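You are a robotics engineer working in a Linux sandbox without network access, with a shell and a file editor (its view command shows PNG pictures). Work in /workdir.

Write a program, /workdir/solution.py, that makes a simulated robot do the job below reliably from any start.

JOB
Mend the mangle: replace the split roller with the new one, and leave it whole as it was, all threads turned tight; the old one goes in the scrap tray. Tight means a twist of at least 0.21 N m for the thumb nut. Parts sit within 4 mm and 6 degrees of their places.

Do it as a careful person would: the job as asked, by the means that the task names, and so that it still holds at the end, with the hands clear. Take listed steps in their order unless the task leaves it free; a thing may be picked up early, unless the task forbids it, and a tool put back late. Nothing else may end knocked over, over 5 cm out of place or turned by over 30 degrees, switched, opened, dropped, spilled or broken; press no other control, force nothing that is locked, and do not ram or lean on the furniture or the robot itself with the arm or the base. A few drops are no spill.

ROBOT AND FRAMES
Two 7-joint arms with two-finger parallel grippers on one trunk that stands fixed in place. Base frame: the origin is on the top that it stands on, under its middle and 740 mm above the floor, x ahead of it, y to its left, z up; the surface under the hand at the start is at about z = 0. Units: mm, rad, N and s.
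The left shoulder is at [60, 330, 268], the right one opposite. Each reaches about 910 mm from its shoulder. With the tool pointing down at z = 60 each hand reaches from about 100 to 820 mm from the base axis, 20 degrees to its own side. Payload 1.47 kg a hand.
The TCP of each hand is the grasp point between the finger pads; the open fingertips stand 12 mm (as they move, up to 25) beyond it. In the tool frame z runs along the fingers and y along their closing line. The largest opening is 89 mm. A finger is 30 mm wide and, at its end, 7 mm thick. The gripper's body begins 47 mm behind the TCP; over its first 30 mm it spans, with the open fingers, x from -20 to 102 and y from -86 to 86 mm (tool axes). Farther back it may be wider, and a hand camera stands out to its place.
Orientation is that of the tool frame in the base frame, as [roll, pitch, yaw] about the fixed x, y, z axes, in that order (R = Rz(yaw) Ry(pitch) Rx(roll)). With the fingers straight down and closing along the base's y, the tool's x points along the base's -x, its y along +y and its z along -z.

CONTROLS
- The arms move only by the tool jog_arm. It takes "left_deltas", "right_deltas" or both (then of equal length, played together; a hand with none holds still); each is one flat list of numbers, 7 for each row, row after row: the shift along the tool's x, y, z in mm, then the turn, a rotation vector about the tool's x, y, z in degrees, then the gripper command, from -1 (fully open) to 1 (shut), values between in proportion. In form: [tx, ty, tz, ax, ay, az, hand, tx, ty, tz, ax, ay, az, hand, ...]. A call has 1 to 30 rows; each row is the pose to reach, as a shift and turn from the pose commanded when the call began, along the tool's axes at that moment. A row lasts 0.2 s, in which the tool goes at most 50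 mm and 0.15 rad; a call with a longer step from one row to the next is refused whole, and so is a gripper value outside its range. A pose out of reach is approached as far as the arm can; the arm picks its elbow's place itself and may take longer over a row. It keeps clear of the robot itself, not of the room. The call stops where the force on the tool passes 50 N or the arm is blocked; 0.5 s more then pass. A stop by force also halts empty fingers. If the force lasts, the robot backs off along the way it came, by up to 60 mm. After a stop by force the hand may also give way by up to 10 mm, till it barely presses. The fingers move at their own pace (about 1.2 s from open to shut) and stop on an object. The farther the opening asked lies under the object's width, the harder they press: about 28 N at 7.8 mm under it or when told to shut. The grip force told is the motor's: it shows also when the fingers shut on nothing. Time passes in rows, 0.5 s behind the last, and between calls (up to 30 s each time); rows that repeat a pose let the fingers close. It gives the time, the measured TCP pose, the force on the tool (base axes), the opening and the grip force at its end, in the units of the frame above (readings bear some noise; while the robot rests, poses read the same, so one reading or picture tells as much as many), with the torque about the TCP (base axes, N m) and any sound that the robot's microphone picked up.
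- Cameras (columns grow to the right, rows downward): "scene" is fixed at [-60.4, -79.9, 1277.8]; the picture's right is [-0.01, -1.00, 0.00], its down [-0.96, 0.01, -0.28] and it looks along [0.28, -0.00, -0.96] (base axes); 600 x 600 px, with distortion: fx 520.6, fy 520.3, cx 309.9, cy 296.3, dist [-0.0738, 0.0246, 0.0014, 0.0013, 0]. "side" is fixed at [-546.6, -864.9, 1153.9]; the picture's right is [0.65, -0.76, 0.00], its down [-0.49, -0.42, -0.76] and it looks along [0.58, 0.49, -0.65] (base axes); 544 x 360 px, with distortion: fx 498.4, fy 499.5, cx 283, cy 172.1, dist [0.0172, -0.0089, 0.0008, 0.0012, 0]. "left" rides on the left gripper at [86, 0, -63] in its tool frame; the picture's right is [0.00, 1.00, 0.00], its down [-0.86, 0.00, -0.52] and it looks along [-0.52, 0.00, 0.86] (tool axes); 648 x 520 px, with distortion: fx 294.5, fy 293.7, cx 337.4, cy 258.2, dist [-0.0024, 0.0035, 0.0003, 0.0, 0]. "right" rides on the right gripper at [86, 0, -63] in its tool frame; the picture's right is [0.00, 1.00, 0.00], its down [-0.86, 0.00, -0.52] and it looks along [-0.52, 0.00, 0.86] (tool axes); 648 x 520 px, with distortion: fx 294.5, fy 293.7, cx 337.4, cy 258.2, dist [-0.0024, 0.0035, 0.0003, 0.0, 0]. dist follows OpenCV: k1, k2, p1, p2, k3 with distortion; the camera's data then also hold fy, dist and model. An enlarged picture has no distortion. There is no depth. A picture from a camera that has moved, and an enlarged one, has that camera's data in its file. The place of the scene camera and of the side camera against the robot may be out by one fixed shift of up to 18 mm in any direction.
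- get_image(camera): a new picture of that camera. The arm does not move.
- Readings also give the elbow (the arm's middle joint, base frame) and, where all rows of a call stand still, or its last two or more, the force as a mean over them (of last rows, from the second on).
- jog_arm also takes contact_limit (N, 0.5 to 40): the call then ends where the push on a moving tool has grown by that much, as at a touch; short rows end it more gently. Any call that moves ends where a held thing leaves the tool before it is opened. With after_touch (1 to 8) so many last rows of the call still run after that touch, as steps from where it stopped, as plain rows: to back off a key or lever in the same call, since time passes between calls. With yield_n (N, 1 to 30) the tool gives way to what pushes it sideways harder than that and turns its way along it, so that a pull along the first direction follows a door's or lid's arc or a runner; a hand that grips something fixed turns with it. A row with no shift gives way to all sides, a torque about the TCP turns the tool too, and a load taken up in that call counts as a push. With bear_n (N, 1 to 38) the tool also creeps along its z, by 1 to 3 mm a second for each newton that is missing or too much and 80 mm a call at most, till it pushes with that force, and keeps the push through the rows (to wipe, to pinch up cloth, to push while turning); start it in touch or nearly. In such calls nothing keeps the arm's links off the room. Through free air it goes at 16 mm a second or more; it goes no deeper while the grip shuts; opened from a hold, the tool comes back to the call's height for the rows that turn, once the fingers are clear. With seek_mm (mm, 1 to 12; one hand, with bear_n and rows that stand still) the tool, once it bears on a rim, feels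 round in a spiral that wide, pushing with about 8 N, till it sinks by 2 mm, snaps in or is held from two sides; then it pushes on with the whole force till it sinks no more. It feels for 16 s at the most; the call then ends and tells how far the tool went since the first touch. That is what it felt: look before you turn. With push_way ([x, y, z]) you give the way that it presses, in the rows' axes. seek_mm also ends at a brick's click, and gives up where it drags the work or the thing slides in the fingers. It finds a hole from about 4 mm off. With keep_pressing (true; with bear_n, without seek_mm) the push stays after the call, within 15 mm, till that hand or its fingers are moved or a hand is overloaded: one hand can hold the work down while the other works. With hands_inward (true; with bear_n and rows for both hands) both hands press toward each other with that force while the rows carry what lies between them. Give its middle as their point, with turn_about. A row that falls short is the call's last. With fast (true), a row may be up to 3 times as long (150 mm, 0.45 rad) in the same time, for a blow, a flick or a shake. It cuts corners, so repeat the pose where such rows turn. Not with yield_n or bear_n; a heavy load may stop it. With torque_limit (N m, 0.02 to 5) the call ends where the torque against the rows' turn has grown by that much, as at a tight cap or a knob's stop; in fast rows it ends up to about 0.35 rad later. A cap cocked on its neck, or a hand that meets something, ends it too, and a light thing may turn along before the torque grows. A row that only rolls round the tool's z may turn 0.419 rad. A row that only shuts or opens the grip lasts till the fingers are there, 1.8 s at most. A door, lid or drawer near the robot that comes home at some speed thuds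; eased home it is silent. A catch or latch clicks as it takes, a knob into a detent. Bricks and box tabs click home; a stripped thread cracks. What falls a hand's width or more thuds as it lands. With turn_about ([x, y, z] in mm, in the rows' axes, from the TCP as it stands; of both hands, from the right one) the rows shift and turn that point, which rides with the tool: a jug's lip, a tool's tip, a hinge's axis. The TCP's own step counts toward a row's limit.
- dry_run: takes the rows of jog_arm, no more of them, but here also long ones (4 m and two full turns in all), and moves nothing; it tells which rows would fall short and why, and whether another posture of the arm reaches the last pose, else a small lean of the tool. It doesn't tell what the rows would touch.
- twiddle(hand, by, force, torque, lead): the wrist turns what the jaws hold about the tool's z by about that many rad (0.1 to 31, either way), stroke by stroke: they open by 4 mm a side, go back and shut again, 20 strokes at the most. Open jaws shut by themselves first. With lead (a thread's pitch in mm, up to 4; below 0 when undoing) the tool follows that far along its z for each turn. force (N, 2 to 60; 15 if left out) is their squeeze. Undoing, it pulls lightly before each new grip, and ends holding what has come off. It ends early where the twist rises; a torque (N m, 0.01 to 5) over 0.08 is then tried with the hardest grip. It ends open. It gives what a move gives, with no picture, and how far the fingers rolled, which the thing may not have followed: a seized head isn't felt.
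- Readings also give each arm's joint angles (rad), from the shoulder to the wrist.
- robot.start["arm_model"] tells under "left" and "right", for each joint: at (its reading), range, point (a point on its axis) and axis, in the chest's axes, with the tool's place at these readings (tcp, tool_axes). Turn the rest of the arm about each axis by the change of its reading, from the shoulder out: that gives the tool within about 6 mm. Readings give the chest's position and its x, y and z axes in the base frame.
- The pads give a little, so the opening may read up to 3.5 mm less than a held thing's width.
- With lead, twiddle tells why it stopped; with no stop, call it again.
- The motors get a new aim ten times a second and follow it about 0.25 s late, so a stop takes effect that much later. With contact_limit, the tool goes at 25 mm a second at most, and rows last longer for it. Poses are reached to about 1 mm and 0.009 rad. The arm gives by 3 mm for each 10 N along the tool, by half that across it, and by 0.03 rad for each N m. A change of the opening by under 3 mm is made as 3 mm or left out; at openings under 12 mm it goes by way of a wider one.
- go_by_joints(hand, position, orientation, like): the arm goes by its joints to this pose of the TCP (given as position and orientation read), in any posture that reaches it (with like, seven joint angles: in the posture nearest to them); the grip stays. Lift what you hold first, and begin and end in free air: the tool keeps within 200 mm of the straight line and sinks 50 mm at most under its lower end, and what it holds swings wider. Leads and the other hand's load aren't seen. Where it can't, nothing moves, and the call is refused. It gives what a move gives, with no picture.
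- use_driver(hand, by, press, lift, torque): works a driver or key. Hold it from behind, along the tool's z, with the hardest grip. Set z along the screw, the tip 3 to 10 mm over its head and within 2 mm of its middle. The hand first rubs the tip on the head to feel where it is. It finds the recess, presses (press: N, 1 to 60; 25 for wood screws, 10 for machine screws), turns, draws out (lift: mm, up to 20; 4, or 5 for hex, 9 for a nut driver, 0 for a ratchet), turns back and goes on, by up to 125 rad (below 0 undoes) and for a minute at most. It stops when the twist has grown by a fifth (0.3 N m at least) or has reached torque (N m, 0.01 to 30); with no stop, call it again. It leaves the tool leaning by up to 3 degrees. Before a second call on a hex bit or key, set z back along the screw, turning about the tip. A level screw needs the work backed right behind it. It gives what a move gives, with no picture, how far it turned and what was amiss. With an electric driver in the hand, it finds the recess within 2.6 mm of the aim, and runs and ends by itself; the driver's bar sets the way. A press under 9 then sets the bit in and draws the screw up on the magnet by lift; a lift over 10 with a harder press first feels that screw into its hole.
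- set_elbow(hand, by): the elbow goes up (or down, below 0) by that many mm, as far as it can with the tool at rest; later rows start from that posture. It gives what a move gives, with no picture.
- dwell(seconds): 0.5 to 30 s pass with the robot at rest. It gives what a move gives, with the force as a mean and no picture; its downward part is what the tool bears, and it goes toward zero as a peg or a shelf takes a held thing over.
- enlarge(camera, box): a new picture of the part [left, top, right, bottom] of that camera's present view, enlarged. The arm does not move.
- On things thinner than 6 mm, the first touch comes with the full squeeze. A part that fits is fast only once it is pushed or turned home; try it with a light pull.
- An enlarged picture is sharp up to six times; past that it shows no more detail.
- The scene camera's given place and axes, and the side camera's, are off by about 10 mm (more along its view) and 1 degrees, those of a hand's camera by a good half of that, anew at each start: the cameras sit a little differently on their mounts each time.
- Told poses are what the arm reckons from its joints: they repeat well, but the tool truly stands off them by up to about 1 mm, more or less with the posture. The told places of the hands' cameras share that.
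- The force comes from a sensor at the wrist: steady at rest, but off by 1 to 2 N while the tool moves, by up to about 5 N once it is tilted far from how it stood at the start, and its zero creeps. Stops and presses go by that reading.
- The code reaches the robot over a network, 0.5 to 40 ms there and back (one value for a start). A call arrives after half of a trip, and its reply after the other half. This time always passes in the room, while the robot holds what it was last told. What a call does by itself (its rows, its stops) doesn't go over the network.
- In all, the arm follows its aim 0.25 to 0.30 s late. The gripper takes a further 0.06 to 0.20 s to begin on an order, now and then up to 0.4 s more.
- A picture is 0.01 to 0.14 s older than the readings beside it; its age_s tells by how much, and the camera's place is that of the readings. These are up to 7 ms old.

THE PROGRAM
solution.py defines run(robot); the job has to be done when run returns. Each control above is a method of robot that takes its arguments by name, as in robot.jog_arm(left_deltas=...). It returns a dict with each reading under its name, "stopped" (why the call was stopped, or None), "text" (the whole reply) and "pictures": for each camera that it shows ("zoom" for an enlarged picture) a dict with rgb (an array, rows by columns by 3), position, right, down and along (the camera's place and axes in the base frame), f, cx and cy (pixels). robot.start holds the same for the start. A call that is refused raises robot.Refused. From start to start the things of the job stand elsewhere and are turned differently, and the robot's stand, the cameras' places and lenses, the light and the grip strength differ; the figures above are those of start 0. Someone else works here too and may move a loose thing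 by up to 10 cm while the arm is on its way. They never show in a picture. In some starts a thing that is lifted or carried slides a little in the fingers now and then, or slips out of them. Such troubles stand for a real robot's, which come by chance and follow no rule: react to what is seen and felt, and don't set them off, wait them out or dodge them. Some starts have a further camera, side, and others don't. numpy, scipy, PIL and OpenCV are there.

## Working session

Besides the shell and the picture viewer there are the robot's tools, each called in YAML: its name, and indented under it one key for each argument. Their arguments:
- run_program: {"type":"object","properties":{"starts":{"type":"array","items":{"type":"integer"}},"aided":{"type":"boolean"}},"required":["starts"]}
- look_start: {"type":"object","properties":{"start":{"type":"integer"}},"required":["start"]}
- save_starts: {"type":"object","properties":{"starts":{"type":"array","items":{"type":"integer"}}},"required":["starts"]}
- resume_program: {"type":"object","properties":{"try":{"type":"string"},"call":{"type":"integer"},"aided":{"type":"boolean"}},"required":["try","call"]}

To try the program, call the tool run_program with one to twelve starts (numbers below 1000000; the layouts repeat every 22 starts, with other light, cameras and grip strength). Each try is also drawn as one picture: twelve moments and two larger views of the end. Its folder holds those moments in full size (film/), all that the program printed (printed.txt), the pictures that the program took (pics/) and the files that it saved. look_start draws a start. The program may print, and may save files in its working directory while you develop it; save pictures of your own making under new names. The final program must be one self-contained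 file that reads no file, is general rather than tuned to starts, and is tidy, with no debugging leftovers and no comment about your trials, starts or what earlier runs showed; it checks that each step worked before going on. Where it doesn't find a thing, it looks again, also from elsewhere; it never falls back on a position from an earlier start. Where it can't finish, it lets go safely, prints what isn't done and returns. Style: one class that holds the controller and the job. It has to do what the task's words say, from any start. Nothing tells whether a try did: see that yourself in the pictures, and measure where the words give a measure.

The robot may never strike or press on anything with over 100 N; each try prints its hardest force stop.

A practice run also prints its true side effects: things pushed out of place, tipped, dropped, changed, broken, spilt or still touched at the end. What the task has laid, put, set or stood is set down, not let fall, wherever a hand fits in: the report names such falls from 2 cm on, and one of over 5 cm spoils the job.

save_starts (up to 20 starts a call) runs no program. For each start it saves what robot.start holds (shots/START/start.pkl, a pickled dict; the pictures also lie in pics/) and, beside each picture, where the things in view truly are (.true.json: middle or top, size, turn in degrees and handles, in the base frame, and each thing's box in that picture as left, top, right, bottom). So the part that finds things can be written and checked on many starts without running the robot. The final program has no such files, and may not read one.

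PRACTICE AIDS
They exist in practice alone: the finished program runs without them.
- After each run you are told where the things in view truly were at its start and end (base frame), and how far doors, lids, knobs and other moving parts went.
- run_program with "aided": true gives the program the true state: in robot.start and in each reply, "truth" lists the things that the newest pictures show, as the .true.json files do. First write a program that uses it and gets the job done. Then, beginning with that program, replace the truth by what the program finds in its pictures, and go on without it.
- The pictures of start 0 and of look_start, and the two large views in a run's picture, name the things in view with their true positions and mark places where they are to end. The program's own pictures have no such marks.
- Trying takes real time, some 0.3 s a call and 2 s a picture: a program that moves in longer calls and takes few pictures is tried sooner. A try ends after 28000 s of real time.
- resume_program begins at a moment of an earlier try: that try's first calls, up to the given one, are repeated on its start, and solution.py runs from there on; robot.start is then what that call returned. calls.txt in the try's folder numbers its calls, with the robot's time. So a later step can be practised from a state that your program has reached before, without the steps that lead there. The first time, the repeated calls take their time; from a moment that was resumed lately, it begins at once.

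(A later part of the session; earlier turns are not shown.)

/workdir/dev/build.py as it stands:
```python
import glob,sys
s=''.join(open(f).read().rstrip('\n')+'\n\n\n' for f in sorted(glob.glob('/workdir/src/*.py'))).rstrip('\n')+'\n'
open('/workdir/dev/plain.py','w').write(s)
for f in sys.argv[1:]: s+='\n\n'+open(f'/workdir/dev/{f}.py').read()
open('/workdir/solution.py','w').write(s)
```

```bash
cd /workdir && python3 dev/build.py && cmp solution.py dev/plain.py && awk 'length>130' solution.py | wc -l && grep -n "open(\|pickle\|truth\|aided" solution.py; sed -n '/    def sits/,/^$/p' solution.py
```

```text
0
    def sits(self, part, view):
        """Whether a view shows a part in its seat, and not over or beside it."""
        seat, others = raised(self.frame.pose @ part.seat, thread_height(part.turns)), self.shapes_but(part)[1]
        close = max(fit_pose([view], part.kind.form, seat, scale * SEAT_SPREAD, seat, others).share for scale in (0.3, 1))
        loose = fit_pose([view], part.kind.form, seat, [3, 3, 4, 0.03, 0.03, 0.03], seat, others)
        found = raised(loose.pose, max(0.0, seat[2, 3] - loose.pose[2, 3]))
        return close > 0.5 and (is_near(part.kind, seat, found, 3.6, 5 * DEG) or loose.share < close + 0.1)
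```

run_program:
  starts: [195,196,197,198,199,200,201,202,203,204,205,206]

```text
start 195: the program ran to its end; ended at 687 s after 394 calls; force stops 0; side effects: none; picture: runs/043_start195/film.png
truly, at the start (base frame, mm): mangle frame middle [193.0, -105.0, 117.0], turned -71.0 degrees; crank roller middle [202.0, -135.0, 64.0], turned -71.0 degrees; new roller middle [300.0, -500.0, 34.0], turned 0.0 degrees; bearing block middle [231.0, -219.0, 160.0], turned -71.0 degrees; leaf spring middle [193.0, -105.0, 190.0], turned -71.0 degrees; top bar middle [193.0, -105.0, 210.0], turned -71.0 degrees; thumb nut middle [134.0, 2.0, 227.0], turned -71.0 degrees; thumb nut middle [251.0, -212.0, 227.0], turned -71.0 degrees; split roller middle [193.0, -105.0, 129.0], turned -71.0 degrees; scrap top [310.0, 218.0, 4.0], turned -101.0 degrees; mangle leaflet middle [567.0, -556.0, 133.0], turned -90.0 degrees; roller rest middle [300.0, -500.0, 19.0], turned -90.0 degrees
truly, at the end (base frame, mm): mangle frame middle [192.0, -105.0, 117.0], turned -71.0 degrees; crank roller middle [202.0, -135.0, 64.0], turned -71.0 degrees; new roller middle [193.0, -105.0, 129.0], turned 109.0 degrees; bearing block middle [231.0, -219.0, 160.0], turned -71.0 degrees; leaf spring middle [192.0, -105.0, 189.0], turned -71.0 degrees; top bar middle [192.0, -105.0, 210.0], turned -72.0 degrees; thumb nut middle [134.0, 2.0, 227.0], turned -85.0 degrees; thumb nut middle [251.0, -213.0, 227.0], turned -85.0 degrees; split roller middle [311.0, 217.0, 26.0], turned -11.0 degrees; scrap top [310.0, 218.0, 4.0], turned -101.0 degrees
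Done: take off the first thumb nut.
Done: take off the second thumb nut.
Done: take off the top bar.
Done: take off the leaf spring.
Done: take off the first bearing block.
Trying again: the second bearing block has slipped out of the fingers.
Done: take off the second bearing block.
Trying again: the split roller found no even ground.
Done: scrap the split roller.
Done: put in the new roller.
Done: put back the second bearing block.
Done: put back the first bearing block.
Trying again: the leaf spring has slipped out of the fingers.
Done: put back the leaf spring.
Done: put back the top bar.
Done: put back the second thumb nut.
Done: put back the first thumb nut.

start 196: the program ran to its end; ended at 664 s after 353 calls; force stops 0; side effects: none; picture: runs/043_start196/film.png
truly, at the start (base frame, mm): mangle frame middle [185.0, 13.0, 117.0], turned -98.0 degrees; crank roller middle [181.0, -18.0, 64.0], turned -98.0 degrees; new roller middle [300.0, -400.0, 34.0], turned 0.0 degrees; bearing block middle [201.0, 132.0, 160.0], turned 82.0 degrees; bearing block middle [169.0, -106.0, 160.0], turned -98.0 degrees; top bar middle [185.0, 13.0, 210.0], turned -98.0 degrees; thumb nut middle [180.0, 135.0, 227.0], turned -98.0 degrees; thumb nut middle [190.0, -109.0, 227.0], turned -98.0 degrees; split roller middle [185.0, 13.0, 129.0], turned -98.0 degrees; scrap top [312.0, 276.0, 4.0], turned -100.0 degrees
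truly, at the end (base frame, mm): mangle frame middle [185.0, 13.0, 117.0], turned -98.0 degrees; crank roller middle [181.0, -18.0, 64.0], turned -98.0 degrees; new roller middle [185.0, 12.0, 129.0], turned 82.0 degrees; bearing block middle [200.0, 132.0, 160.0], turned 82.0 degrees; bearing block middle [168.0, -107.0, 160.0], turned -98.0 degrees; top bar middle [185.0, 13.0, 210.0], turned -98.0 degrees; thumb nut middle [180.0, 135.0, 227.0], turned -10.0 degrees; thumb nut middle [189.0, -109.0, 227.0], turned -136.0 degrees; split roller middle [313.0, 276.0, 26.0], turned -9.0 degrees; scrap top [312.0, 276.0, 4.0], turned -100.0 degrees
Done: take off the first thumb nut.
Done: take off the second thumb nut.
Done: take off the top bar.
Done: take off the leaf spring.
Done: take off the first bearing block.
Done: take off the second bearing block.
Done: scrap the split roller.
Done: put in the new roller.
Done: put back the second bearing block.
Done: put back the first bearing block.
Done: put back the leaf spring.
Done: put back the top bar.
Done: put back the second thumb nut.
Done: put back the first thumb nut.

start 197: the program ran to its end; ended at 669 s after 346 calls; force stops 0; side effects: none; picture: runs/043_start197/film.png
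truly, at the start (base frame, mm): mangle frame middle [175.0, 18.0, 117.0], turned -84.0 degrees; crank roller middle [178.0, -13.0, 64.0], turned -84.0 degrees; new roller middle [300.0, -300.0, 34.0], turned 0.0 degrees; bearing block middle [163.0, 138.0, 160.0], turned 96.0 degrees; bearing block middle [187.0, -101.0, 160.0], turned -84.0 degrees; top bar middle [175.0, 18.0, 210.0], turned -84.0 degrees; thumb nut middle [142.0, 135.0, 227.0], turned -84.0 degrees; thumb nut middle [208.0, -99.0, 227.0], turned -84.0 degrees; split roller middle [175.0, 18.0, 129.0], turned -84.0 degrees; scrap top [294.0, 456.0, 4.0], turned -97.0 degrees
truly, at the end (base frame, mm): mangle frame middle [175.0, 18.0, 117.0], turned -84.0 degrees; crank roller middle [178.0, -13.0, 64.0], turned -84.0 degrees; new roller middle [176.0, 18.0, 129.0], turned -84.0 degrees; bearing block middle [187.0, -102.0, 160.0], turned -84.0 degrees; leaf spring middle [175.0, 17.0, 190.0], turned 96.0 degrees; top bar middle [175.0, 17.0, 210.0], turned -84.0 degrees; thumb nut middle [142.0, 135.0, 227.0], turned -92.0 degrees; thumb nut middle [208.0, -99.0, 227.0], turned -97.0 degrees; split roller middle [295.0, 456.0, 26.0], turned -7.0 degrees; scrap top [294.0, 456.0, 4.0], turned -97.0 degrees
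Done: take off the first thumb nut.
Done: take off the second thumb nut.
Done: take off the top bar.
Done: take off the leaf spring.
Done: take off the first bearing block.
Done: take off the second bearing block.
Done: scrap the split roller.
Done: put in the new roller.
Done: put back the second bearing block.
Done: put back the first bearing block.
Done: put back the leaf spring.
Done: put back the top bar.
Done: put back the second thumb nut.
Done: put back the first thumb nut.

start 198: the program ran to its end; ended at 695 s after 388 calls; force stops 0; side effects: none; picture: runs/043_start198/film.png
truly, at the start (base frame, mm): mangle frame middle [151.0, 39.0, 117.0], turned -86.0 degrees; crank roller middle [153.0, 9.0, 64.0], turned -86.0 degrees; new roller middle [300.0, -400.0, 34.0], turned 0.0 degrees; bearing block middle [143.0, 159.0, 160.0], turned 94.0 degrees; bearing block middle [158.0, -80.0, 160.0], turned -86.0 degrees; leaf spring middle [151.0, 39.0, 190.0], turned -86.0 degrees; top bar middle [151.0, 39.0, 210.0], turned -86.0 degrees; thumb nut middle [122.0, 158.0, 227.0], turned -86.0 degrees; thumb nut middle [179.0, -79.0, 227.0], turned -86.0 degrees; split roller middle [151.0, 39.0, 129.0], turned -86.0 degrees; scrap top [345.0, 371.0, 4.0], turned -96.0 degrees
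truly, at the end (base frame, mm): mangle frame middle [151.0, 40.0, 117.0], turned -86.0 degrees; crank roller middle [153.0, 9.0, 64.0], turned -86.0 degrees; new roller middle [151.0, 39.0, 129.0], turned 94.0 degrees; bearing block middle [142.0, 160.0, 160.0], turned 94.0 degrees; bearing block middle [158.0, -81.0, 160.0], turned -86.0 degrees; leaf spring middle [150.0, 39.0, 189.0], turned -86.0 degrees; top bar middle [151.0, 39.0, 210.0], turned -86.0 degrees; thumb nut middle [122.0, 158.0, 227.0], turned -81.0 degrees; thumb nut middle [179.0, -79.0, 227.0], turned -68.0 degrees; split roller middle [345.0, 371.0, 26.0], turned -6.0 degrees; scrap top [345.0, 371.0, 4.0], turned -96.0 degrees
Done: take off the first thumb nut.
Done: take off the second thumb nut.
The left arm keeps its posture: it found no way there; nothing moved
Done: take off the top bar.
Done: take off the leaf spring.
Done: take off the first bearing block.
Done: take off the second bearing block.
Done: scrap the split roller.
Done: put in the new roller.
Done: put back the second bearing block.
Done: put back the first bearing block.
Done: put back the leaf spring.
Done: put back the top bar.
Done: put back the second thumb nut.
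Done: put back the first thumb nut.

start 199: the program ran to its end; ended at 659 s after 370 calls; force stops 0; side effects: none; picture: runs/043_start199/film.png
truly, at the start (base frame, mm): mangle frame middle [237.0, 245.0, 117.0], turned -83.0 degrees; crank roller middle [241.0, 215.0, 64.0], turned -83.0 degrees; new roller middle [273.0, -229.0, 30.0], turned -72.0 degrees; bearing block middle [222.0, 364.0, 160.0], turned 97.0 degrees; bearing block middle [253.0, 126.0, 160.0], turned -83.0 degrees; leaf spring middle [237.0, 245.0, 190.0], turned -83.0 degrees; top bar middle [237.0, 245.0, 210.0], turned -83.0 degrees; thumb nut middle [201.0, 362.0, 227.0], turned -83.0 degrees; thumb nut middle [273.0, 129.0, 227.0], turned -83.0 degrees; split roller middle [237.0, 245.0, 129.0], turned -83.0 degrees; scrap top [370.0, 516.0, 4.0], turned -97.0 degrees
truly, at the end (base frame, mm): mangle frame middle [237.0, 245.0, 117.0], turned -83.0 degrees; crank roller middle [241.0, 214.0, 64.0], turned -83.0 degrees; new roller middle [237.0, 245.0, 129.0], turned -83.0 degrees; bearing block middle [223.0, 364.0, 160.0], turned 97.0 degrees; bearing block middle [253.0, 126.0, 160.0], turned -82.0 degrees; leaf spring middle [238.0, 245.0, 189.0], turned -83.0 degrees; top bar middle [237.0, 245.0, 210.0], turned -83.0 degrees; thumb nut middle [201.0, 362.0, 227.0], turned -130.0 degrees; thumb nut middle [273.0, 129.0, 227.0], turned -65.0 degrees; split roller middle [369.0, 516.0, 26.0], turned -7.0 degrees; scrap top [371.0, 516.0, 4.0], turned -97.0 degrees
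Done: take off the first thumb nut.
Done: take off the second thumb nut.
Done: take off the top bar.
Done: take off the leaf spring.
Done: take off the first bearing block.
Done: take off the second bearing block.
Done: scrap the split roller.
Done: put in the new roller.
Done: put back the second bearing block.
Done: put back the first bearing block.
Done: put back the leaf spring.
Done: put back the top bar.
Done: put back the second thumb nut.
Done: put back the first thumb nut.

start 200: the program ran to its end; ended at 661 s after 350 calls; force stops 0; side effects: none; picture: runs/043_start200/film.png
truly, at the start (base frame, mm): mangle frame middle [227.0, 246.0, 117.0], turned -100.0 degrees; crank roller middle [221.0, 215.0, 64.0], turned -100.0 degrees; new roller middle [350.0, -250.0, 34.0], turned 0.0 degrees; bearing block middle [248.0, 364.0, 160.0], turned 80.0 degrees; bearing block middle [206.0, 127.0, 160.0], turned -100.0 degrees; leaf spring middle [227.0, 246.0, 190.0], turned -100.0 degrees; top bar middle [227.0, 246.0, 210.0], turned -100.0 degrees; thumb nut middle [227.0, 367.0, 227.0], turned -100.0 degrees; thumb nut middle [227.0, 124.0, 227.0], turned -100.0 degrees; split roller middle [227.0, 246.0, 129.0], turned -100.0 degrees; scrap top [365.0, 474.0, 4.0], turned -91.0 degrees
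truly, at the end (base frame, mm): mangle frame middle [227.0, 246.0, 117.0], turned -100.0 degrees; crank roller middle [221.0, 215.0, 64.0], turned -100.0 degrees; new roller middle [227.0, 246.0, 129.0], turned 80.0 degrees; bearing block middle [248.0, 364.0, 160.0], turned 80.0 degrees; bearing block middle [206.0, 127.0, 160.0], turned -100.0 degrees; leaf spring middle [227.0, 245.0, 189.0], turned -100.0 degrees; top bar middle [227.0, 246.0, 210.0], turned -100.0 degrees; thumb nut middle [227.0, 367.0, 227.0], turned -135.0 degrees; thumb nut middle [226.0, 124.0, 227.0], turned -111.0 degrees; split roller middle [364.0, 474.0, 26.0], turned -1.0 degrees; scrap top [365.0, 474.0, 4.0], turned -91.0 degrees
Done: take off the first thumb nut.
Done: take off the second thumb nut.
Done: take off the top bar.
Done: take off the leaf spring.
Done: take off the first bearing block.
Done: take off the second bearing block.
Done: scrap the split roller.
Done: put in the new roller.
Done: put back the second bearing block.
Done: put back the first bearing block.
Done: put back the leaf spring.
Done: put back the top bar.
Done: put back the second thumb nut.
Done: put back the first thumb nut.

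start 201: the program ran to its end; ended at 669 s after 369 calls; force stops 0; side effects: none; picture: runs/043_start201/film.png
truly, at the start (base frame, mm): mangle frame middle [190.0, 4.0, 117.0], turned -98.0 degrees; crank roller middle [185.0, -26.0, 64.0], turned -98.0 degrees; new roller middle [300.0, -300.0, 34.0], turned 0.0 degrees; bearing block middle [207.0, 123.0, 160.0], turned 82.0 degrees; bearing block middle [172.0, -115.0, 160.0], turned -98.0 degrees; leaf spring middle [190.0, 4.0, 190.0], turned -98.0 degrees; top bar middle [190.0, 4.0, 210.0], turned -98.0 degrees; thumb nut middle [186.0, 126.0, 227.0], turned -98.0 degrees; thumb nut middle [193.0, -117.0, 227.0], turned -98.0 degrees; split roller middle [190.0, 4.0, 129.0], turned -98.0 degrees; scrap top [308.0, 412.0, 4.0], turned -71.0 degrees
truly, at the end (base frame, mm): mangle frame middle [190.0, 4.0, 117.0], turned -98.0 degrees; crank roller middle [185.0, -26.0, 64.0], turned -98.0 degrees; new roller middle [190.0, 5.0, 129.0], turned 82.0 degrees; bearing block middle [207.0, 124.0, 160.0], turned 82.0 degrees; bearing block middle [172.0, -115.0, 160.0], turned -98.0 degrees; leaf spring middle [190.0, 4.0, 190.0], turned -98.0 degrees; top bar middle [191.0, 4.0, 210.0], turned -98.0 degrees; thumb nut middle [186.0, 126.0, 227.0], turned -17.0 degrees; thumb nut middle [193.0, -117.0, 227.0], turned -138.0 degrees; split roller middle [309.0, 412.0, 26.0], turned 18.0 degrees; scrap top [309.0, 413.0, 4.0], turned -71.0 degrees
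Done: take off the first thumb nut.
Done: take off the second thumb nut.
Done: take off the top bar.
Trying again: the leaf spring has slipped out of the fingers.
Done: take off the leaf spring.
Done: take off the first bearing block.
Done: take off the second bearing block.
Done: scrap the split roller.
Done: put in the new roller.
Done: put back the second bearing block.
Done: put back the first bearing block.
Done: put back the leaf spring.
Done: put back the top bar.
Done: put back the second thumb nut.
Done: put back the first thumb nut.

start 202: the program ran to its end; ended at 665 s after 349 calls; force stops 0; side effects: none; picture: runs/043_start202/film.png
truly, at the start (base frame, mm): mangle frame middle [175.0, 55.0, 117.0], turned -92.0 degrees; crank roller middle [174.0, 24.0, 64.0], turned -92.0 degrees; new roller middle [300.0, -300.0, 34.0], turned 0.0 degrees; bearing block middle [179.0, 175.0, 160.0], turned 88.0 degrees; bearing block middle [171.0, -65.0, 160.0], turned -92.0 degrees; leaf spring middle [175.0, 55.0, 190.0], turned -92.0 degrees; top bar middle [175.0, 55.0, 210.0], turned -92.0 degrees; thumb nut middle [158.0, 176.0, 227.0], turned -92.0 degrees; thumb nut middle [192.0, -65.0, 227.0], turned -92.0 degrees; split roller middle [175.0, 55.0, 129.0], turned -92.0 degrees; scrap top [294.0, 433.0, 4.0], turned -70.0 degrees
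truly, at the end (base frame, mm): mangle frame middle [175.0, 55.0, 117.0], turned -92.0 degrees; crank roller middle [174.0, 24.0, 64.0], turned -92.0 degrees; new roller middle [176.0, 55.0, 129.0], turned 88.0 degrees; bearing block middle [178.0, 175.0, 160.0], turned 88.0 degrees; bearing block middle [171.0, -65.0, 160.0], turned -92.0 degrees; leaf spring middle [175.0, 54.0, 189.0], turned -92.0 degrees; top bar middle [175.0, 54.0, 210.0], turned -92.0 degrees; thumb nut middle [158.0, 176.0, 227.0], turned -83.0 degrees; thumb nut middle [192.0, -65.0, 227.0], turned -48.0 degrees; split roller middle [295.0, 433.0, 26.0], turned 20.0 degrees; scrap top [294.0, 433.0, 4.0], turned -70.0 degrees
Done: take off the first thumb nut.
Done: take off the second thumb nut.
Done: take off the top bar.
Done: take off the leaf spring.
Done: take off the first bearing block.
Done: take off the second bearing block.
Done: scrap the split roller.
Done: put in the new roller.
Done: put back the second bearing block.
Done: put back the first bearing block.
Done: put back the leaf spring.
Done: put back the top bar.
Done: put back the second thumb nut.
Done: put back the first thumb nut.

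start 203: the program ran to its end; ended at 98 s after 65 calls; force stops 0; side effects: none; picture: runs/043_start203/film.png
truly, at the start (base frame, mm): mangle frame middle [168.0, 10.0, 117.0], turned -79.0 degrees; crank roller middle [173.0, -20.0, 64.0], turned -79.0 degrees; new roller middle [216.0, -437.0, 29.0], turned 83.0 degrees; bearing block middle [145.0, 129.0, 160.0], turned 101.0 degrees; bearing block middle [190.0, -108.0, 160.0], turned -79.0 degrees; leaf spring middle [168.0, 10.0, 190.0], turned -79.0 degrees; top bar middle [168.0, 10.0, 210.0], turned -79.0 degrees; thumb nut middle [125.0, 124.0, 227.0], turned -79.0 degrees; thumb nut middle [211.0, -104.0, 227.0], turned -79.0 degrees; split roller middle [168.0, 10.0, 129.0], turned -79.0 degrees; scrap top [317.0, 306.0, 4.0], turned -106.0 degrees
truly, at the end (base frame, mm): mangle frame middle [168.0, 10.0, 117.0], turned -79.0 degrees; crank roller middle [173.0, -20.0, 64.0], turned -79.0 degrees; new roller middle [216.0, -437.0, 29.0], turned 83.0 degrees; bearing block middle [145.0, 129.0, 160.0], turned 101.0 degrees; bearing block middle [190.0, -108.0, 160.0], turned -79.0 degrees; leaf spring middle [168.0, 10.0, 190.0], turned -79.0 degrees; top bar middle [168.0, 10.0, 210.0], turned -79.0 degrees; thumb nut middle [125.0, 124.0, 227.0], turned -79.0 degrees; thumb nut middle [211.0, -104.0, 227.0], turned -79.0 degrees; split roller middle [168.0, 10.0, 129.0], turned -79.0 degrees; scrap top [317.0, 306.0, 4.0], turned -106.0 degrees
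Stopped: the new roller isn't to be seen. Not done: take off the first thumb nut, take off the second thumb nut, take off the top bar, take off the leaf spring, take off the first bearing block, take off the second bearing block, scrap the split roller, put in the new roller, put back the second bearing block, put back the first bearing block, put back the leaf spring, put back the top bar, put back the second thumb nut, put back the first thumb nut.

start 204: the program ran to its end; ended at 710 s after 419 calls; force stops 0; side effects: none; picture: runs/043_start204/film.png
truly, at the start (base frame, mm): mangle frame middle [396.0, -76.0, 117.0], turned 20.0 degrees; crank roller middle [425.0, -65.0, 64.0], turned 20.0 degrees; new roller middle [850.0, -21.0, 30.0], turned 160.0 degrees; bearing block middle [282.0, -116.0, 160.0], turned -160.0 degrees; bearing block middle [509.0, -35.0, 160.0], turned 20.0 degrees; leaf spring middle [396.0, -76.0, 190.0], turned 20.0 degrees; top bar middle [396.0, -76.0, 210.0], turned 20.0 degrees; thumb nut middle [290.0, -136.0, 227.0], turned 20.0 degrees; thumb nut middle [501.0, -16.0, 227.0], turned 20.0 degrees; split roller middle [396.0, -76.0, 129.0], turned 20.0 degrees; scrap top [143.0, 51.0, 4.0], turned 5.0 degrees
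truly, at the end (base frame, mm): mangle frame middle [396.0, -76.0, 117.0], turned 20.0 degrees; crank roller middle [425.0, -65.0, 64.0], turned 20.0 degrees; new roller middle [396.0, -77.0, 129.0], turned -160.0 degrees; bearing block middle [283.0, -116.0, 160.0], turned -160.0 degrees; bearing block middle [509.0, -35.0, 160.0], turned 20.0 degrees; leaf spring middle [396.0, -76.0, 189.0], turned 20.0 degrees; top bar middle [395.0, -76.0, 210.0], turned 19.0 degrees; thumb nut middle [290.0, -136.0, 227.0], turned -13.0 degrees; thumb nut middle [502.0, -16.0, 227.0], turned 34.0 degrees; split roller middle [143.0, 52.0, 26.0], turned 95.0 degrees; scrap top [143.0, 51.0, 4.0], turned 5.0 degrees
Done: take off the first thumb nut.
Done: take off the second thumb nut.
Done: take off the top bar.
Done: take off the leaf spring.
Done: take off the first bearing block.
Done: take off the second bearing block.
Done: scrap the split roller.
Trying again: the new roller found no even ground.
Done: put in the new roller.
Done: put back the second bearing block.
Done: put back the first bearing block.
Done: put back the leaf spring.
Done: put back the top bar.
Done: put back the second thumb nut.
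Trying again: the first thumb nut has slipped out of the fingers.
Done: put back the first thumb nut.

start 205: the program ran to its end; ended at 798 s after 473 calls; force stops 0; side effects: none; picture: runs/043_start205/film.png
truly, at the start (base frame, mm): mangle frame middle [169.0, -98.0, 117.0], turned -74.0 degrees; crank roller middle [177.0, -128.0, 64.0], turned -74.0 degrees; new roller middle [226.0, -475.0, 30.0], turned -69.0 degrees; bearing block middle [137.0, 18.0, 160.0], turned 106.0 degrees; bearing block middle [201.0, -214.0, 160.0], turned -74.0 degrees; leaf spring middle [169.0, -98.0, 190.0], turned -74.0 degrees; top bar middle [169.0, -98.0, 210.0], turned -74.0 degrees; thumb nut middle [117.0, 12.0, 227.0], turned -74.0 degrees; thumb nut middle [222.0, -208.0, 227.0], turned -74.0 degrees; split roller middle [169.0, -98.0, 129.0], turned -74.0 degrees; scrap top [340.0, 276.0, 4.0], turned -73.0 degrees; roller rest middle [300.0, -500.0, 19.0], turned -90.0 degrees
truly, at the end (base frame, mm): mangle frame middle [169.0, -98.0, 117.0], turned -74.0 degrees; crank roller middle [177.0, -128.0, 64.0], turned -74.0 degrees; new roller middle [169.0, -98.0, 129.0], turned 106.0 degrees; bearing block middle [137.0, 18.0, 160.0], turned 106.0 degrees; bearing block middle [202.0, -214.0, 160.0], turned -74.0 degrees; leaf spring middle [169.0, -97.0, 189.0], turned -74.0 degrees; top bar middle [169.0, -98.0, 210.0], turned -74.0 degrees; thumb nut middle [117.0, 12.0, 227.0], turned -90.0 degrees; thumb nut middle [222.0, -208.0, 227.0], turned -23.0 degrees; split roller middle [339.0, 275.0, 26.0], turned -163.0 degrees; scrap top [340.0, 276.0, 4.0], turned -73.0 degrees
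Done: take off the first thumb nut.
Done: take off the second thumb nut.
Trying again: the top bar has slipped out of the fingers.
Done: take off the top bar.
Done: take off the leaf spring.
Done: take off the first bearing block.
Done: take off the second bearing block.
Done: scrap the split roller.
Done: put in the new roller.
Trying again: the second bearing block has slipped out of the fingers.
Done: put back the second bearing block.
Trying again: the first bearing block has slipped out of the fingers.
Done: put back the first bearing block.
Done: put back the leaf spring.
Done: put back the top bar.
Done: put back the second thumb nut.
Done: put back the first thumb nut.

start 206: the program ran to its end; ended at 745 s after 433 calls; force stops 0; side effects: none; picture: runs/043_start206/film.png
truly, at the start (base frame, mm): mangle frame middle [176.0, -29.0, 117.0], turned -82.0 degrees; crank roller middle [180.0, -60.0, 64.0], turned -82.0 degrees; new roller middle [350.0, -350.0, 34.0], turned 0.0 degrees; bearing block middle [160.0, 90.0, 160.0], turned 98.0 degrees; bearing block middle [192.0, -148.0, 160.0], turned -82.0 degrees; top bar middle [176.0, -29.0, 210.0], turned -82.0 degrees; thumb nut middle [139.0, 87.0, 227.0], turned -82.0 degrees; thumb nut middle [212.0, -145.0, 227.0], turned -82.0 degrees; split roller middle [176.0, -29.0, 129.0], turned -82.0 degrees; scrap top [367.0, 339.0, 4.0], turned -95.0 degrees
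truly, at the end (base frame, mm): mangle frame middle [175.0, -29.0, 117.0], turned -82.0 degrees; crank roller middle [180.0, -60.0, 64.0], turned -82.0 degrees; new roller middle [176.0, -29.0, 129.0], turned 98.0 degrees; bearing block middle [159.0, 90.0, 160.0], turned 98.0 degrees; bearing block middle [192.0, -148.0, 160.0], turned -82.0 degrees; top bar middle [176.0, -29.0, 210.0], turned -82.0 degrees; thumb nut middle [138.0, 87.0, 227.0], turned -53.0 degrees; thumb nut middle [212.0, -145.0, 227.0], turned -97.0 degrees; split roller middle [367.0, 339.0, 26.0], turned -5.0 degrees; scrap top [367.0, 339.0, 4.0], turned -95.0 degrees
Done: take off the first thumb nut.
Done: take off the second thumb nut.
Done: take off the top bar.
Done: take off the leaf spring.
Done: take off the first bearing block.
Trying again: the second bearing block has slipped out of the fingers.
Done: take off the second bearing block.
Done: scrap the split roller.
Done: put in the new roller.
Trying again: the second bearing block has slipped out of the fingers.
Trying again: the second bearing block isn't between the fingers.
Done: put back the second bearing block.
Done: put back the first bearing block.
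Done: put back the leaf spring.
Done: put back the top bar.
Done: put back the second thumb nut.
Done: put back the first thumb nut.
```

```bash
cd /workdir && ls runs/043_start203/pics/*.png | xargs -n1 basename | tr '\n' ' '; python3 - <<'E'
from PIL import Image, ImageDraw
import glob
fs=[f for f in sorted(glob.glob('/workdir/runs/043_start203/pics/*.png')) if 'side' not in f]
n=len(fs); r=(n+4)//5
W=Image.new('RGB',(5*380,r*305))
for i,f in enumerate(fs):
    im=Image.open(f).convert('RGB').resize((380,305))
    ImageDraw.Draw(im).text((4,4),f.split('/')[-1],fill=(255,0,0))
    W.paste(im,((i%5)*380,(i//5)*305))
W.save('/tmp/m.png')
E
sed -n 346,465p src/60_mender.py; sed -n 525,563p src/60_mender.py
```

```text
000_left.png 000_right.png 000_scene.png 000_side.png 009_left.png 010_right.png 014_right.png 017_right.png 021_right.png 029_left.png 034_left.png 037_left.png 041_left.png 048_right.png 054_left.png 058_left.png 065_left.png 071_right.png 077_left.png     def find(self, thing, views, radius=None):
        """Look for a thing in views, all over the table or within a radius of its last place. Tells if it was found.
        A brass part that is made out only by its colour keeps the views of that as its glimpses."""
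        kind, others = thing.kind, self.shapes_but(thing)[1]
        views, thing.glimpses = [*thing.glimpses, *views], []
        masks, marks = zip(*(self.masks_for(thing, view) for view in views))
        best, vague = Record(merit=0.0), Record(merit=0.0)
        for number, poses in enumerate(self.guesses(thing, views, masks, marks, radius)):
            for fit in (fit for guess in poses for fit in self.fits(thing, guess, views)):
                if kind.brass:
                    shares = brass_shares(views, masks, moved(fit.pose, 0.85 * kind.outposts + 0.15 * kind.middle), others)
                    brass = sum(shares) / max(1, len(shares))
                    if len(shares) > 1 and brass > 0.8 and brass + fit.merit > vague.merit + 0.08:
                        vague = Record(merit=brass + fit.merit, pose=fit.pose)
                    fit.merit *= min(1.0, 0.3 + brass)
                elif thing.handled:
                    marked = marked_share(views, marks, moved(fit.pose, kind.core[:80]), others)
                    fit.merit *= min(1.0, 0.4 + 1.5 * marked + 6 * max(0.0, fit.merit - 0.8))
                if fit.merit > best.merit + 0.03 and (thing.handled or best.merit < 0.8 or fit.hits.sum() > best.hits.sum()):
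                    best = fit
            if number >= bool(radius) and best.merit > 0.8:
                break
        unmoved = best.merit and radius and not thing.lost and is_near(kind, thing.pose, best.pose, 5, 0.12)
        if best.merit < (0.5 if unmoved else 0.55 if is_long(kind) and kind is not LEAFLET else 0.62):
            if not vague.merit:
                return False
            best, thing.glimpses = vague, views[-4:]
        pose = upright(*best.pose[:2, 3], 0, heading(best.pose)) if thing.seat is None else settled(kind, best.pose)
        if kind.repeat == math.pi and tilt(pose) < 0.5 and thing.pose is not None and pose[:3, 0] @ thing.pose[:3, 0] < 0:
            pose = pose @ turn(z=math.pi)
        thing.pose, thing.lost = pose, False
        if thing is self.frame:
            self.doubt[[12, 13, 17], [12, 13, 17]] += np.square([8, 8, 0.03])
            self.put_mangle(thing.pose)
        return True

    def guesses(self, thing, views, masks, marks, radius):
        """Lists of poses that a thing may have, the likelier ones first: where it was, lying on the table, and for
        a part also leaning on something or lying on top of it."""
        kind, (form, others) = thing.kind, self.shapes_but(thing)
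        if radius:
            yield [thing.pose]
            steps = np.arange(-radius, radius + 1, 6 if is_long(kind) else 3)
            grid = grid_of(thing.pose[0, 3] + steps, thing.pose[1, 3] + steps)
            allowed = np.ones(grid.shape[:2], bool)
        else:
            grid, allowed = self.grid, self.table(views)
        lying = []
        for rest in kind.rests:
            lying.append(likely_poses(views, masks, kind, form, raised(rest, 8 * (kind is ROLLER)), grid, allowed))
            yield lying[-1]
        if thing.handled:
            yield [raised(pose, 10 if is_long(kind) else 3) for poses in lying for pose in poses[:2]]
        if kind.brass:
            for spot in brass_spots(views, masks, others):
                chosen = [index for index, view in enumerate(views) if not hidden(view.pose[:3, 3], spot[None], others)[0]]
                poses = brass_poses([views[index] for index in chosen], [masks[index] for index in chosen], kind, spot)
                yield [levelled(kind, pose) for pose in poses[:6]] + poses
        elif thing.handled:
            over = [upright(*pose[:2, 3], 0, heading(pose)) for pose in (thing.pose, self.frame.pose)]
            yield [dropped(kind, pose @ rest, others) for pose in over for rest in kind.rests]
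            if len(views) > 1:
                yield leaning_poses(views, masks, marks, kind, self.frame.pose[:3, 3])

    def fits(self, thing, guess, views):
        """Fit a thing to the two views that show a guessed pose best: to both at once, but to one after the other for
        the mangle, on which the cameras are yet to be calibrated."""
        kind, (form, others) = thing.kind, self.shapes_but(thing)
        rough, fine = spreads_of(kind, guess)

        def worth(view):
            return len(visible_edges(view, form, guess, others).index) / np.linalg.norm(view.pose[:3, 3] - guess[:3, 3])

        def fitted(chosen, pose, spread):
            pivot = upright(*moved(pose, kind.middle * (thing.seat is not None)), heading(pose))
            pivot = pivot @ turn(y=-math.asin(pose[2, 0]) if is_long(kind) else 0)
            return fit_pose(chosen, form, pose, spread, pivot, others)

        ranked = sorted(views, key=worth)[-2:]
        for chosen in [[view] for view in ranked[::-1]] if kind is FRAME else [ranked]:
            fit = fitted(chosen, guess, fine)
            if rough:
                fit = max(fit, fitted(chosen, fitted(chosen, guess, rough).pose, fine), key=lambda fit: fit.share)
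            for twin in twins_of(kind, settled(kind, fit.pose)) if fit.share > 0.5 else ():
                flipped = fitted(chosen, twin, fine)
                if outdoes(flipped, fit, 0.05):
                    fit.pose, fit.share = flipped.pose, max(fit.share, flipped.share)
            fit.merit = fit.share * min(1.0, fit.count / (140 if is_long(kind) and abs(guess[2, 0]) > 0.12 else 60))
            if thing.handled and (thing.lost or thing.misses or gap(fit.pose, thing.pose)[0] > 20):
                points = moved(fit.pose, form.points)
                firm = [other for other in others if kind.brass or other[0].solids[0].colour != "brass"]
                fit.merit *= np.interp(max(intrusion(points, firm), -points[:, 2].min()), (3.5, 4.5, 8, 14), (1, 0.75, 0.72, 0.4))
            if thing.seat is not None and kind is not ROLLER and not is_at_rest(kind, guess):
                fit.merit *= 0.93 if kind is BAR or is_level(kind, fit.pose) else 0.87
            yield fit

    def table(self, views):
        """The cells of the grid within the outline of the table, as far as it has been seen."""
        return outline_of(self.bare | self.bare_in(views)) > 0

    def bare_in(self, views):
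        hits = colour_counts(views, [unhidden(view, ()) for view in views], "table", self.grid)[1]
        return cv2.morphologyEx((hits > 0).astype(np.uint8), cv2.MORPH_OPEN, np.ones((7, 7))) > 0

    def seek(self, thing, views=()):
        """Find a thing in the views, or else from other sides of its last place and from all over the table. Gives the
        views that this took."""
        views = list(views)
        if views and self.find(thing, views):
            return views
        near = [] if thing.pose is None else [(thing.pose[:3, 3] * (1, 1, 0), 340, 260)] * 3
        top = [] if thing.seat is None or not thing.handled else [(moved(self.frame.pose, (0, 0, 150)), 370, None)] * 2
        spots = ((420, 0), (330, -380), (330, 380), (150, 0), (750, 0), (100, -560), (100, 560))
        for target, height, radius in (*near, *top, *(((*spot, 0), 430, None) for spot in spots)):
            view = self.look_at(target, HANDS, views[-(3 if radius else 1):], height)
            views += [view] * (view is not None)
            if view and self.find(thing, views, radius):
                return views
        raise RuntimeError(f"the {thing.name} isn't to be seen")

    def find_crank(self, views):
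        """Tell by its red handle at which end the crank is. Till then the hands leave room for it at both ends."""
        marks, handle = [view.colours["red"] for view in views], np.linspace((160, 0, 30), (190, 0, 30), 7)
        things = [(thing.form, thing.pose) for thing in self.things if thing.pose is not None]
        ends = [end for end in (1, -1) if marked_share(views, marks, moved(self.frame.pose, handle * (end, 1, 1)), things) > 0.3]
        if len(ends) == 1:
            self.frame.boxes = np.r_[FRAME.boxes[:-1], np.sort(CRANK_BOXES * (*ends, 1, 1), axis=1)]

    def survey(self):
        """Find the things, calibrate both hand cameras on the mangle and map the bare table."""
        views = [self.view(hand, self.robot.start) for hand in HANDS]
        for hand in sorted(HANDS, key=lambda hand: -abs(self.tool(hand)[1, 3])):
            self.step_aside(hand)
        views += [self.look(hand) for hand in HANDS]
        self.seek(self.frame, views)
        for hand in HANDS[::-1] if self.frame.pose[1, 3] > 0 else HANDS:
            tried, good = [], 0
            while good < 3:
                view = self.look_at(moved(self.frame.pose, (0, 0, 150)), [hand], tried) if len(tried) < 7 else None
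                if view is None:
                    raise RuntimeError(f"the {hand} camera can't be calibrated on the mangle")
                tried.append(view)
                good += self.measure_mangle(view)
            views += tried
        for view in views:
            view.pose = view.tool @ self.mounts[view.hand]
        self.bare = self.bare_in(views)
        self.find_crank(views)
        try:
            self.seek(self.leaflet, views)
        except RuntimeError as snag:
            print(f"Going on: {snag}.")
        self.seek(self.tray, views)
        self.seek(self.new, views)
        self.rest.pose = upright(*self.new.pose[:2, 3], 0, heading(self.new.pose))
        self.find(self.rest, views, 200)

    # ------------------------------------------------------------------------------ taking and putting
```

View /tmp/m.png

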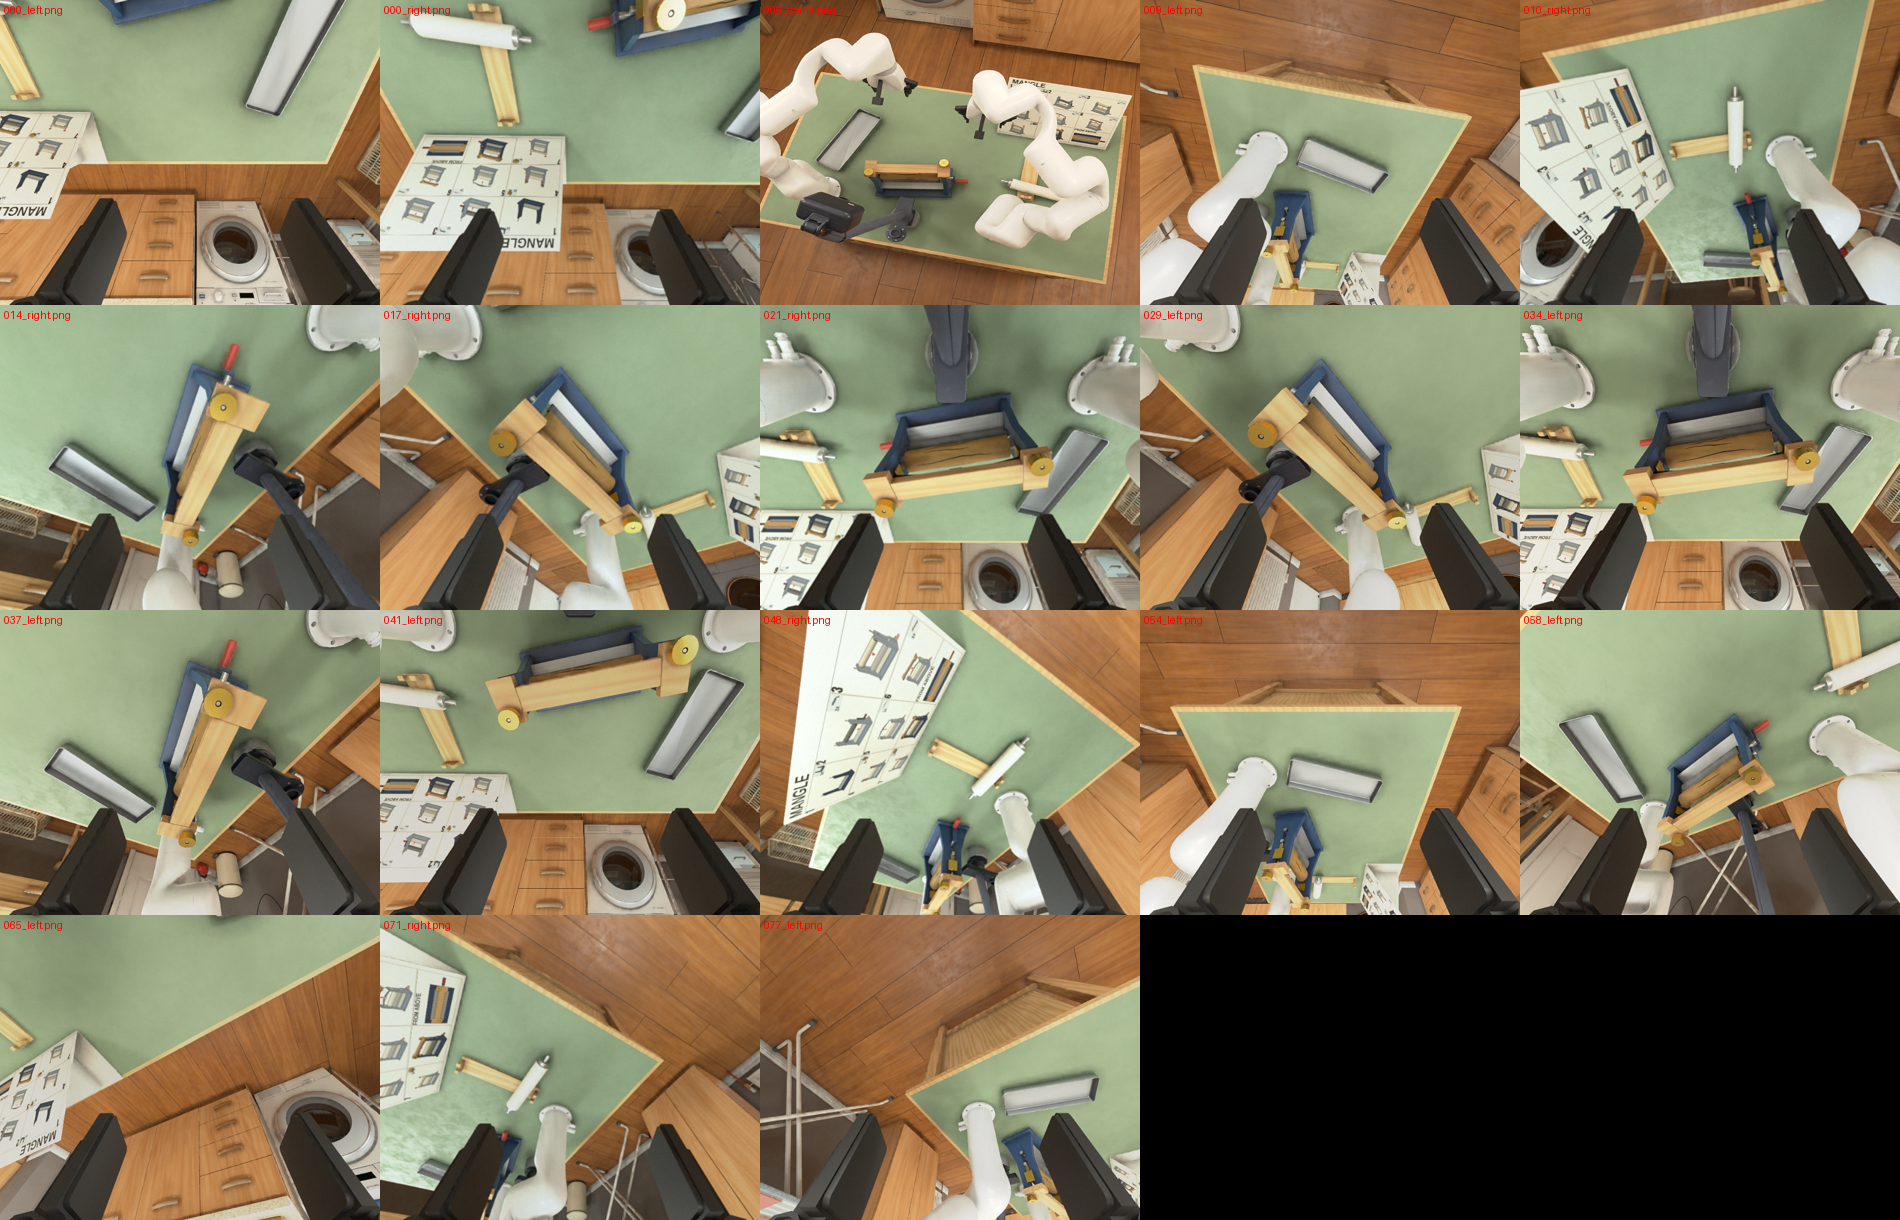

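```bash
cd /workdir && python3 dev/build.py log && cat src/35_search.py | sed -n 1,140p
```

```text
# --------------------------------------------------------------------------------------------- search

def colour_masks(view):
    """Sort the pixels by their colour against the table's, which is the greenest large area. Brass is
    yellow, or else a small island of glare on the table."""
    logs = np.log(cv2.GaussianBlur(view.rgb.astype(np.float32), (0, 0), 1.0) + 6)
    tints = logs @ np.array([[1, 0, 0], [-1, -1, 1], [0, 1, 0]], np.float32)
    some = tints[::4, ::4].reshape(-1, 3)
    some = some[some[:, 2] >= np.percentile(some[:, 2], 20)]
    green = -some[:, 0] - 0.45 * some[:, 1]
    table = np.median(some[green >= np.percentile(green, 85)], axis=0)
    for _ in range(3):
        apart = np.abs(some - table)[:, :2].max(1)
        table = np.median(some[apart <= apart.min() + 0.05], axis=0)
    red, blue, light = np.moveaxis(tints - table, 2, 0)
    bare = (np.hypot(red, blue) < 0.08) & (light > -0.7)
    grey = (red > 0.04) & (red < 0.22) & (blue > 0.07) & (blue < 0.3)
    _, islands, stats, _ = cv2.connectedComponentsWithStats((~bare).astype(np.uint8))
    glare = (stats[:, [cv2.CC_STAT_WIDTH, cv2.CC_STAT_HEIGHT]].max(1) < 70)[islands] & ~bare & (light > 0.05)
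    masks = {"table": bare, "any": ~bare, "blue": (blue - 1.5 * red > 0.2) & (light < -0.2), "wood": (red > 0.1) & (blue < 0.06),
             "pale": grey & (light > -0.6), "grey": grey & (light < -0.3), "red": red > 0.55,
             "brass": (red > 0.08) & (blue < -0.1 - 0.8 * red) & (light > -1.5) | glare}
    masks["gleam"] = masks["brass"] | (red > 0.08) & (red < 0.22) & (blue < 0.15) & (light > 0.05)
    return {colour: mask.astype(np.uint8) for colour, mask in masks.items()}


def unhidden(view, things):
    """Mask of the pixels that show neither the robot nor the things, given as (shape, pose)."""
    mask = np.ones(view.rgb.shape[:2], np.uint8)
    for pixel, depth, radius in zip(*project(view, view.balls.centres), view.balls.radii):
        if depth > radius + 30:
            cv2.circle(mask, tuple(pixel.astype(int).tolist()), int(1.25 * radius * view.lens[0, 0] / depth), 0, -1)
    for form, pose in (*things, *view.covers):
        for body in form.solids:
            pixels, depth = project(view, moved(pose, body.corners))
            if (depth > 5).sum() > 2:
                cv2.fillConvexPoly(mask, cv2.convexHull(pixels[depth > 5].astype(np.int32)), 0)
    return cv2.erode(mask, np.ones((5, 5), np.uint8))


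def lookalikes(colour, things):
    """Those bodies of things, given as (shape, pose), that may show a colour; bare metal may show any grey."""
    alike = (colour, None) if colour in ("pale", "grey") else (colour,)
    return [(Record(solids=[body for body in form.solids if body.colour in alike]), pose) for form, pose in things]


def marked_share(views, marks, points, others):
    """The share of the points in sight that fall on the marked pixels of the views."""
    flags = []
    for view, mark in zip(views, marks):
        seen = in_picture(view, points) & ~hidden(view.pose[:3, 3], points, [*others, *view.covers]) & ~behind_robot(view, points)
        columns, rows = np.rint(project(view, points[seen])[0]).astype(int).T
        flags += list(mark[rows, columns])
    return np.mean(flags or 1)


def grid_of(xs, ys):
    return np.dstack([*np.meshgrid(xs, ys), np.zeros((len(ys), len(xs)))])


def colour_counts(views, masks, colour, points):
    """How many views show each point of a grid, and how many of them show it in the colour."""
    seen, hits = np.zeros((2, *points.shape[:2]), np.float32)
    for view, mask in zip(views, masks):
        pixels, depth = project(view, points)
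        states = cv2.remap(mask * (1 + view.colours[colour]), pixels.astype(np.float32), None, cv2.INTER_NEAREST) * (depth > 20)
        seen += states > 0
        hits += states > 1
    return seen, hits


def likely_poses(views, masks, kind, form, lying, grid, allowed):
    """Where on the grid a shape that lies this way matches the colours in the views, best first."""
    cell = grid[0, 1, 0] - grid[0, 0, 0]
    corners = moved(lying, form.corners)
    steps = np.arange(-1, 1.001, 1 / (np.abs(corners[:, :2]).max() * 1.15 // cell + 6))
    steps *= cell / (steps[1] - steps[0])
    patch, layers = grid_of(steps, steps), []
    for z in moved(lying, [(0, 0, level) for level in kind.levels])[:, 2]:
        local = moved(inverse(lying), patch.reshape(-1, 3) + z * UP)
        for colour in {body.colour for body in form.solids} - {None}:
            inside = np.any([depth_in(body, local) > -cell / 3 for body in form.solids if body.colour == colour], axis=0)
            if inside.any():
                inside = inside.reshape(patch.shape[:2]).astype(np.float32)
                ring = cv2.dilate(inside, np.ones((9, 9))) - cv2.dilate(inside, np.ones((3, 3)))
                seen, hits = colour_counts(views, masks, colour, grid + z * UP)
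                layers.append(((hits - seen / 2) / (seen + 0.2), inside / inside.sum() - ring / ring.sum()))
    best, yaws = np.full(grid.shape[:2], -1.0), np.zeros(grid.shape[:2])
    for yaw in np.arange(0, (2 * math.pi if tilt(lying) > 0.5 else kind.repeat) + 1e-3, 6 * DEG):
        spin = cv2.getRotationMatrix2D((len(steps) // 2,) * 2, -yaw / DEG, 1)
        score = sum(cv2.filter2D(evidence, -1, cv2.warpAffine(kernel, spin, kernel.shape), borderType=cv2.BORDER_CONSTANT)
                    for evidence, kernel in layers) / len(layers)
        yaws[score > best] = yaw
        best = np.maximum(best, score)
    best[~allowed] = -1
    found = []
    most, least, share = (6, 0.1, 0.4) if kind is LEAFLET else (3, 0.15, 0.6)
    least = max(least, share * best.max())
    while len(found) < most and best.max() > least:
        peak = np.unravel_index(best.argmax(), best.shape)
        found.append(upright(*grid[peak], yaws[peak]) @ lying)
        local = moved(inverse(upright(*grid[peak], yaws[peak])), grid)
        best[np.hypot(local[..., 0] / max(10 * cell, 0.7 * corners[:, 0].max()), local[..., 1] / (10 * cell)) < 1] = -1
    return found


def brass_shares(views, masks, points, others):
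    """For each view that shows enough of the points, the share of them that show brass or its glare."""
    shares = []
    for view, mask in zip(views, masks):
        seen, hits = colour_counts([view], [mask], "gleam", points[None])
        seen = (seen[0] > 0) & ~hidden(view.pose[:3, 3], points, others)
        if seen.mean() > 0.4:
            shares.append(hits[0, seen].mean())
    return shares


def brass_spots(views, masks, others):
    """Points at any height at which several views show brass, best first."""
    points = [np.zeros((1, 3))]
    for view, mask in zip(views, masks):
        _, _, stats, centres = cv2.connectedComponentsWithStats(mask * view.colours["brass"])
        for centre in centres[1:][stats[1:, cv2.CC_STAT_AREA] > 30]:
            eye, ray = view.pose[:3, 3], view.pose[:3, :3] @ np.linalg.solve(view.lens, (*centre, 1))
            if ray[2] < -0.2:
                points.append(eye + np.outer((np.arange(8, 260, 3) - eye[2]) / ray[2], ray))
    points = np.concatenate(points)
    clouds = points[:, None] + 7 * np.r_[np.eye(3), -np.eye(3), np.zeros((1, 3))]
    score, found = np.zeros(len(points)), []
    for view, mask in zip(views, masks):
        seen, hits = colour_counts([view], [mask], "brass", clouds)
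        score += hits.mean(1) - 0.5 * (seen - hits).mean(1) * ~hidden(view.pose[:3, 3], points, others)
    while len(found) < 2 and score.max() > 1.3:
        found.append(points[score.argmax()])
        score[np.linalg.norm(points - found[-1], axis=1) < 40] = 0
    return found


def brass_poses(views, masks, kind, spot):
    """Poses near a spot in which a small part, turned any way, lies best within the brass of the views."""
```

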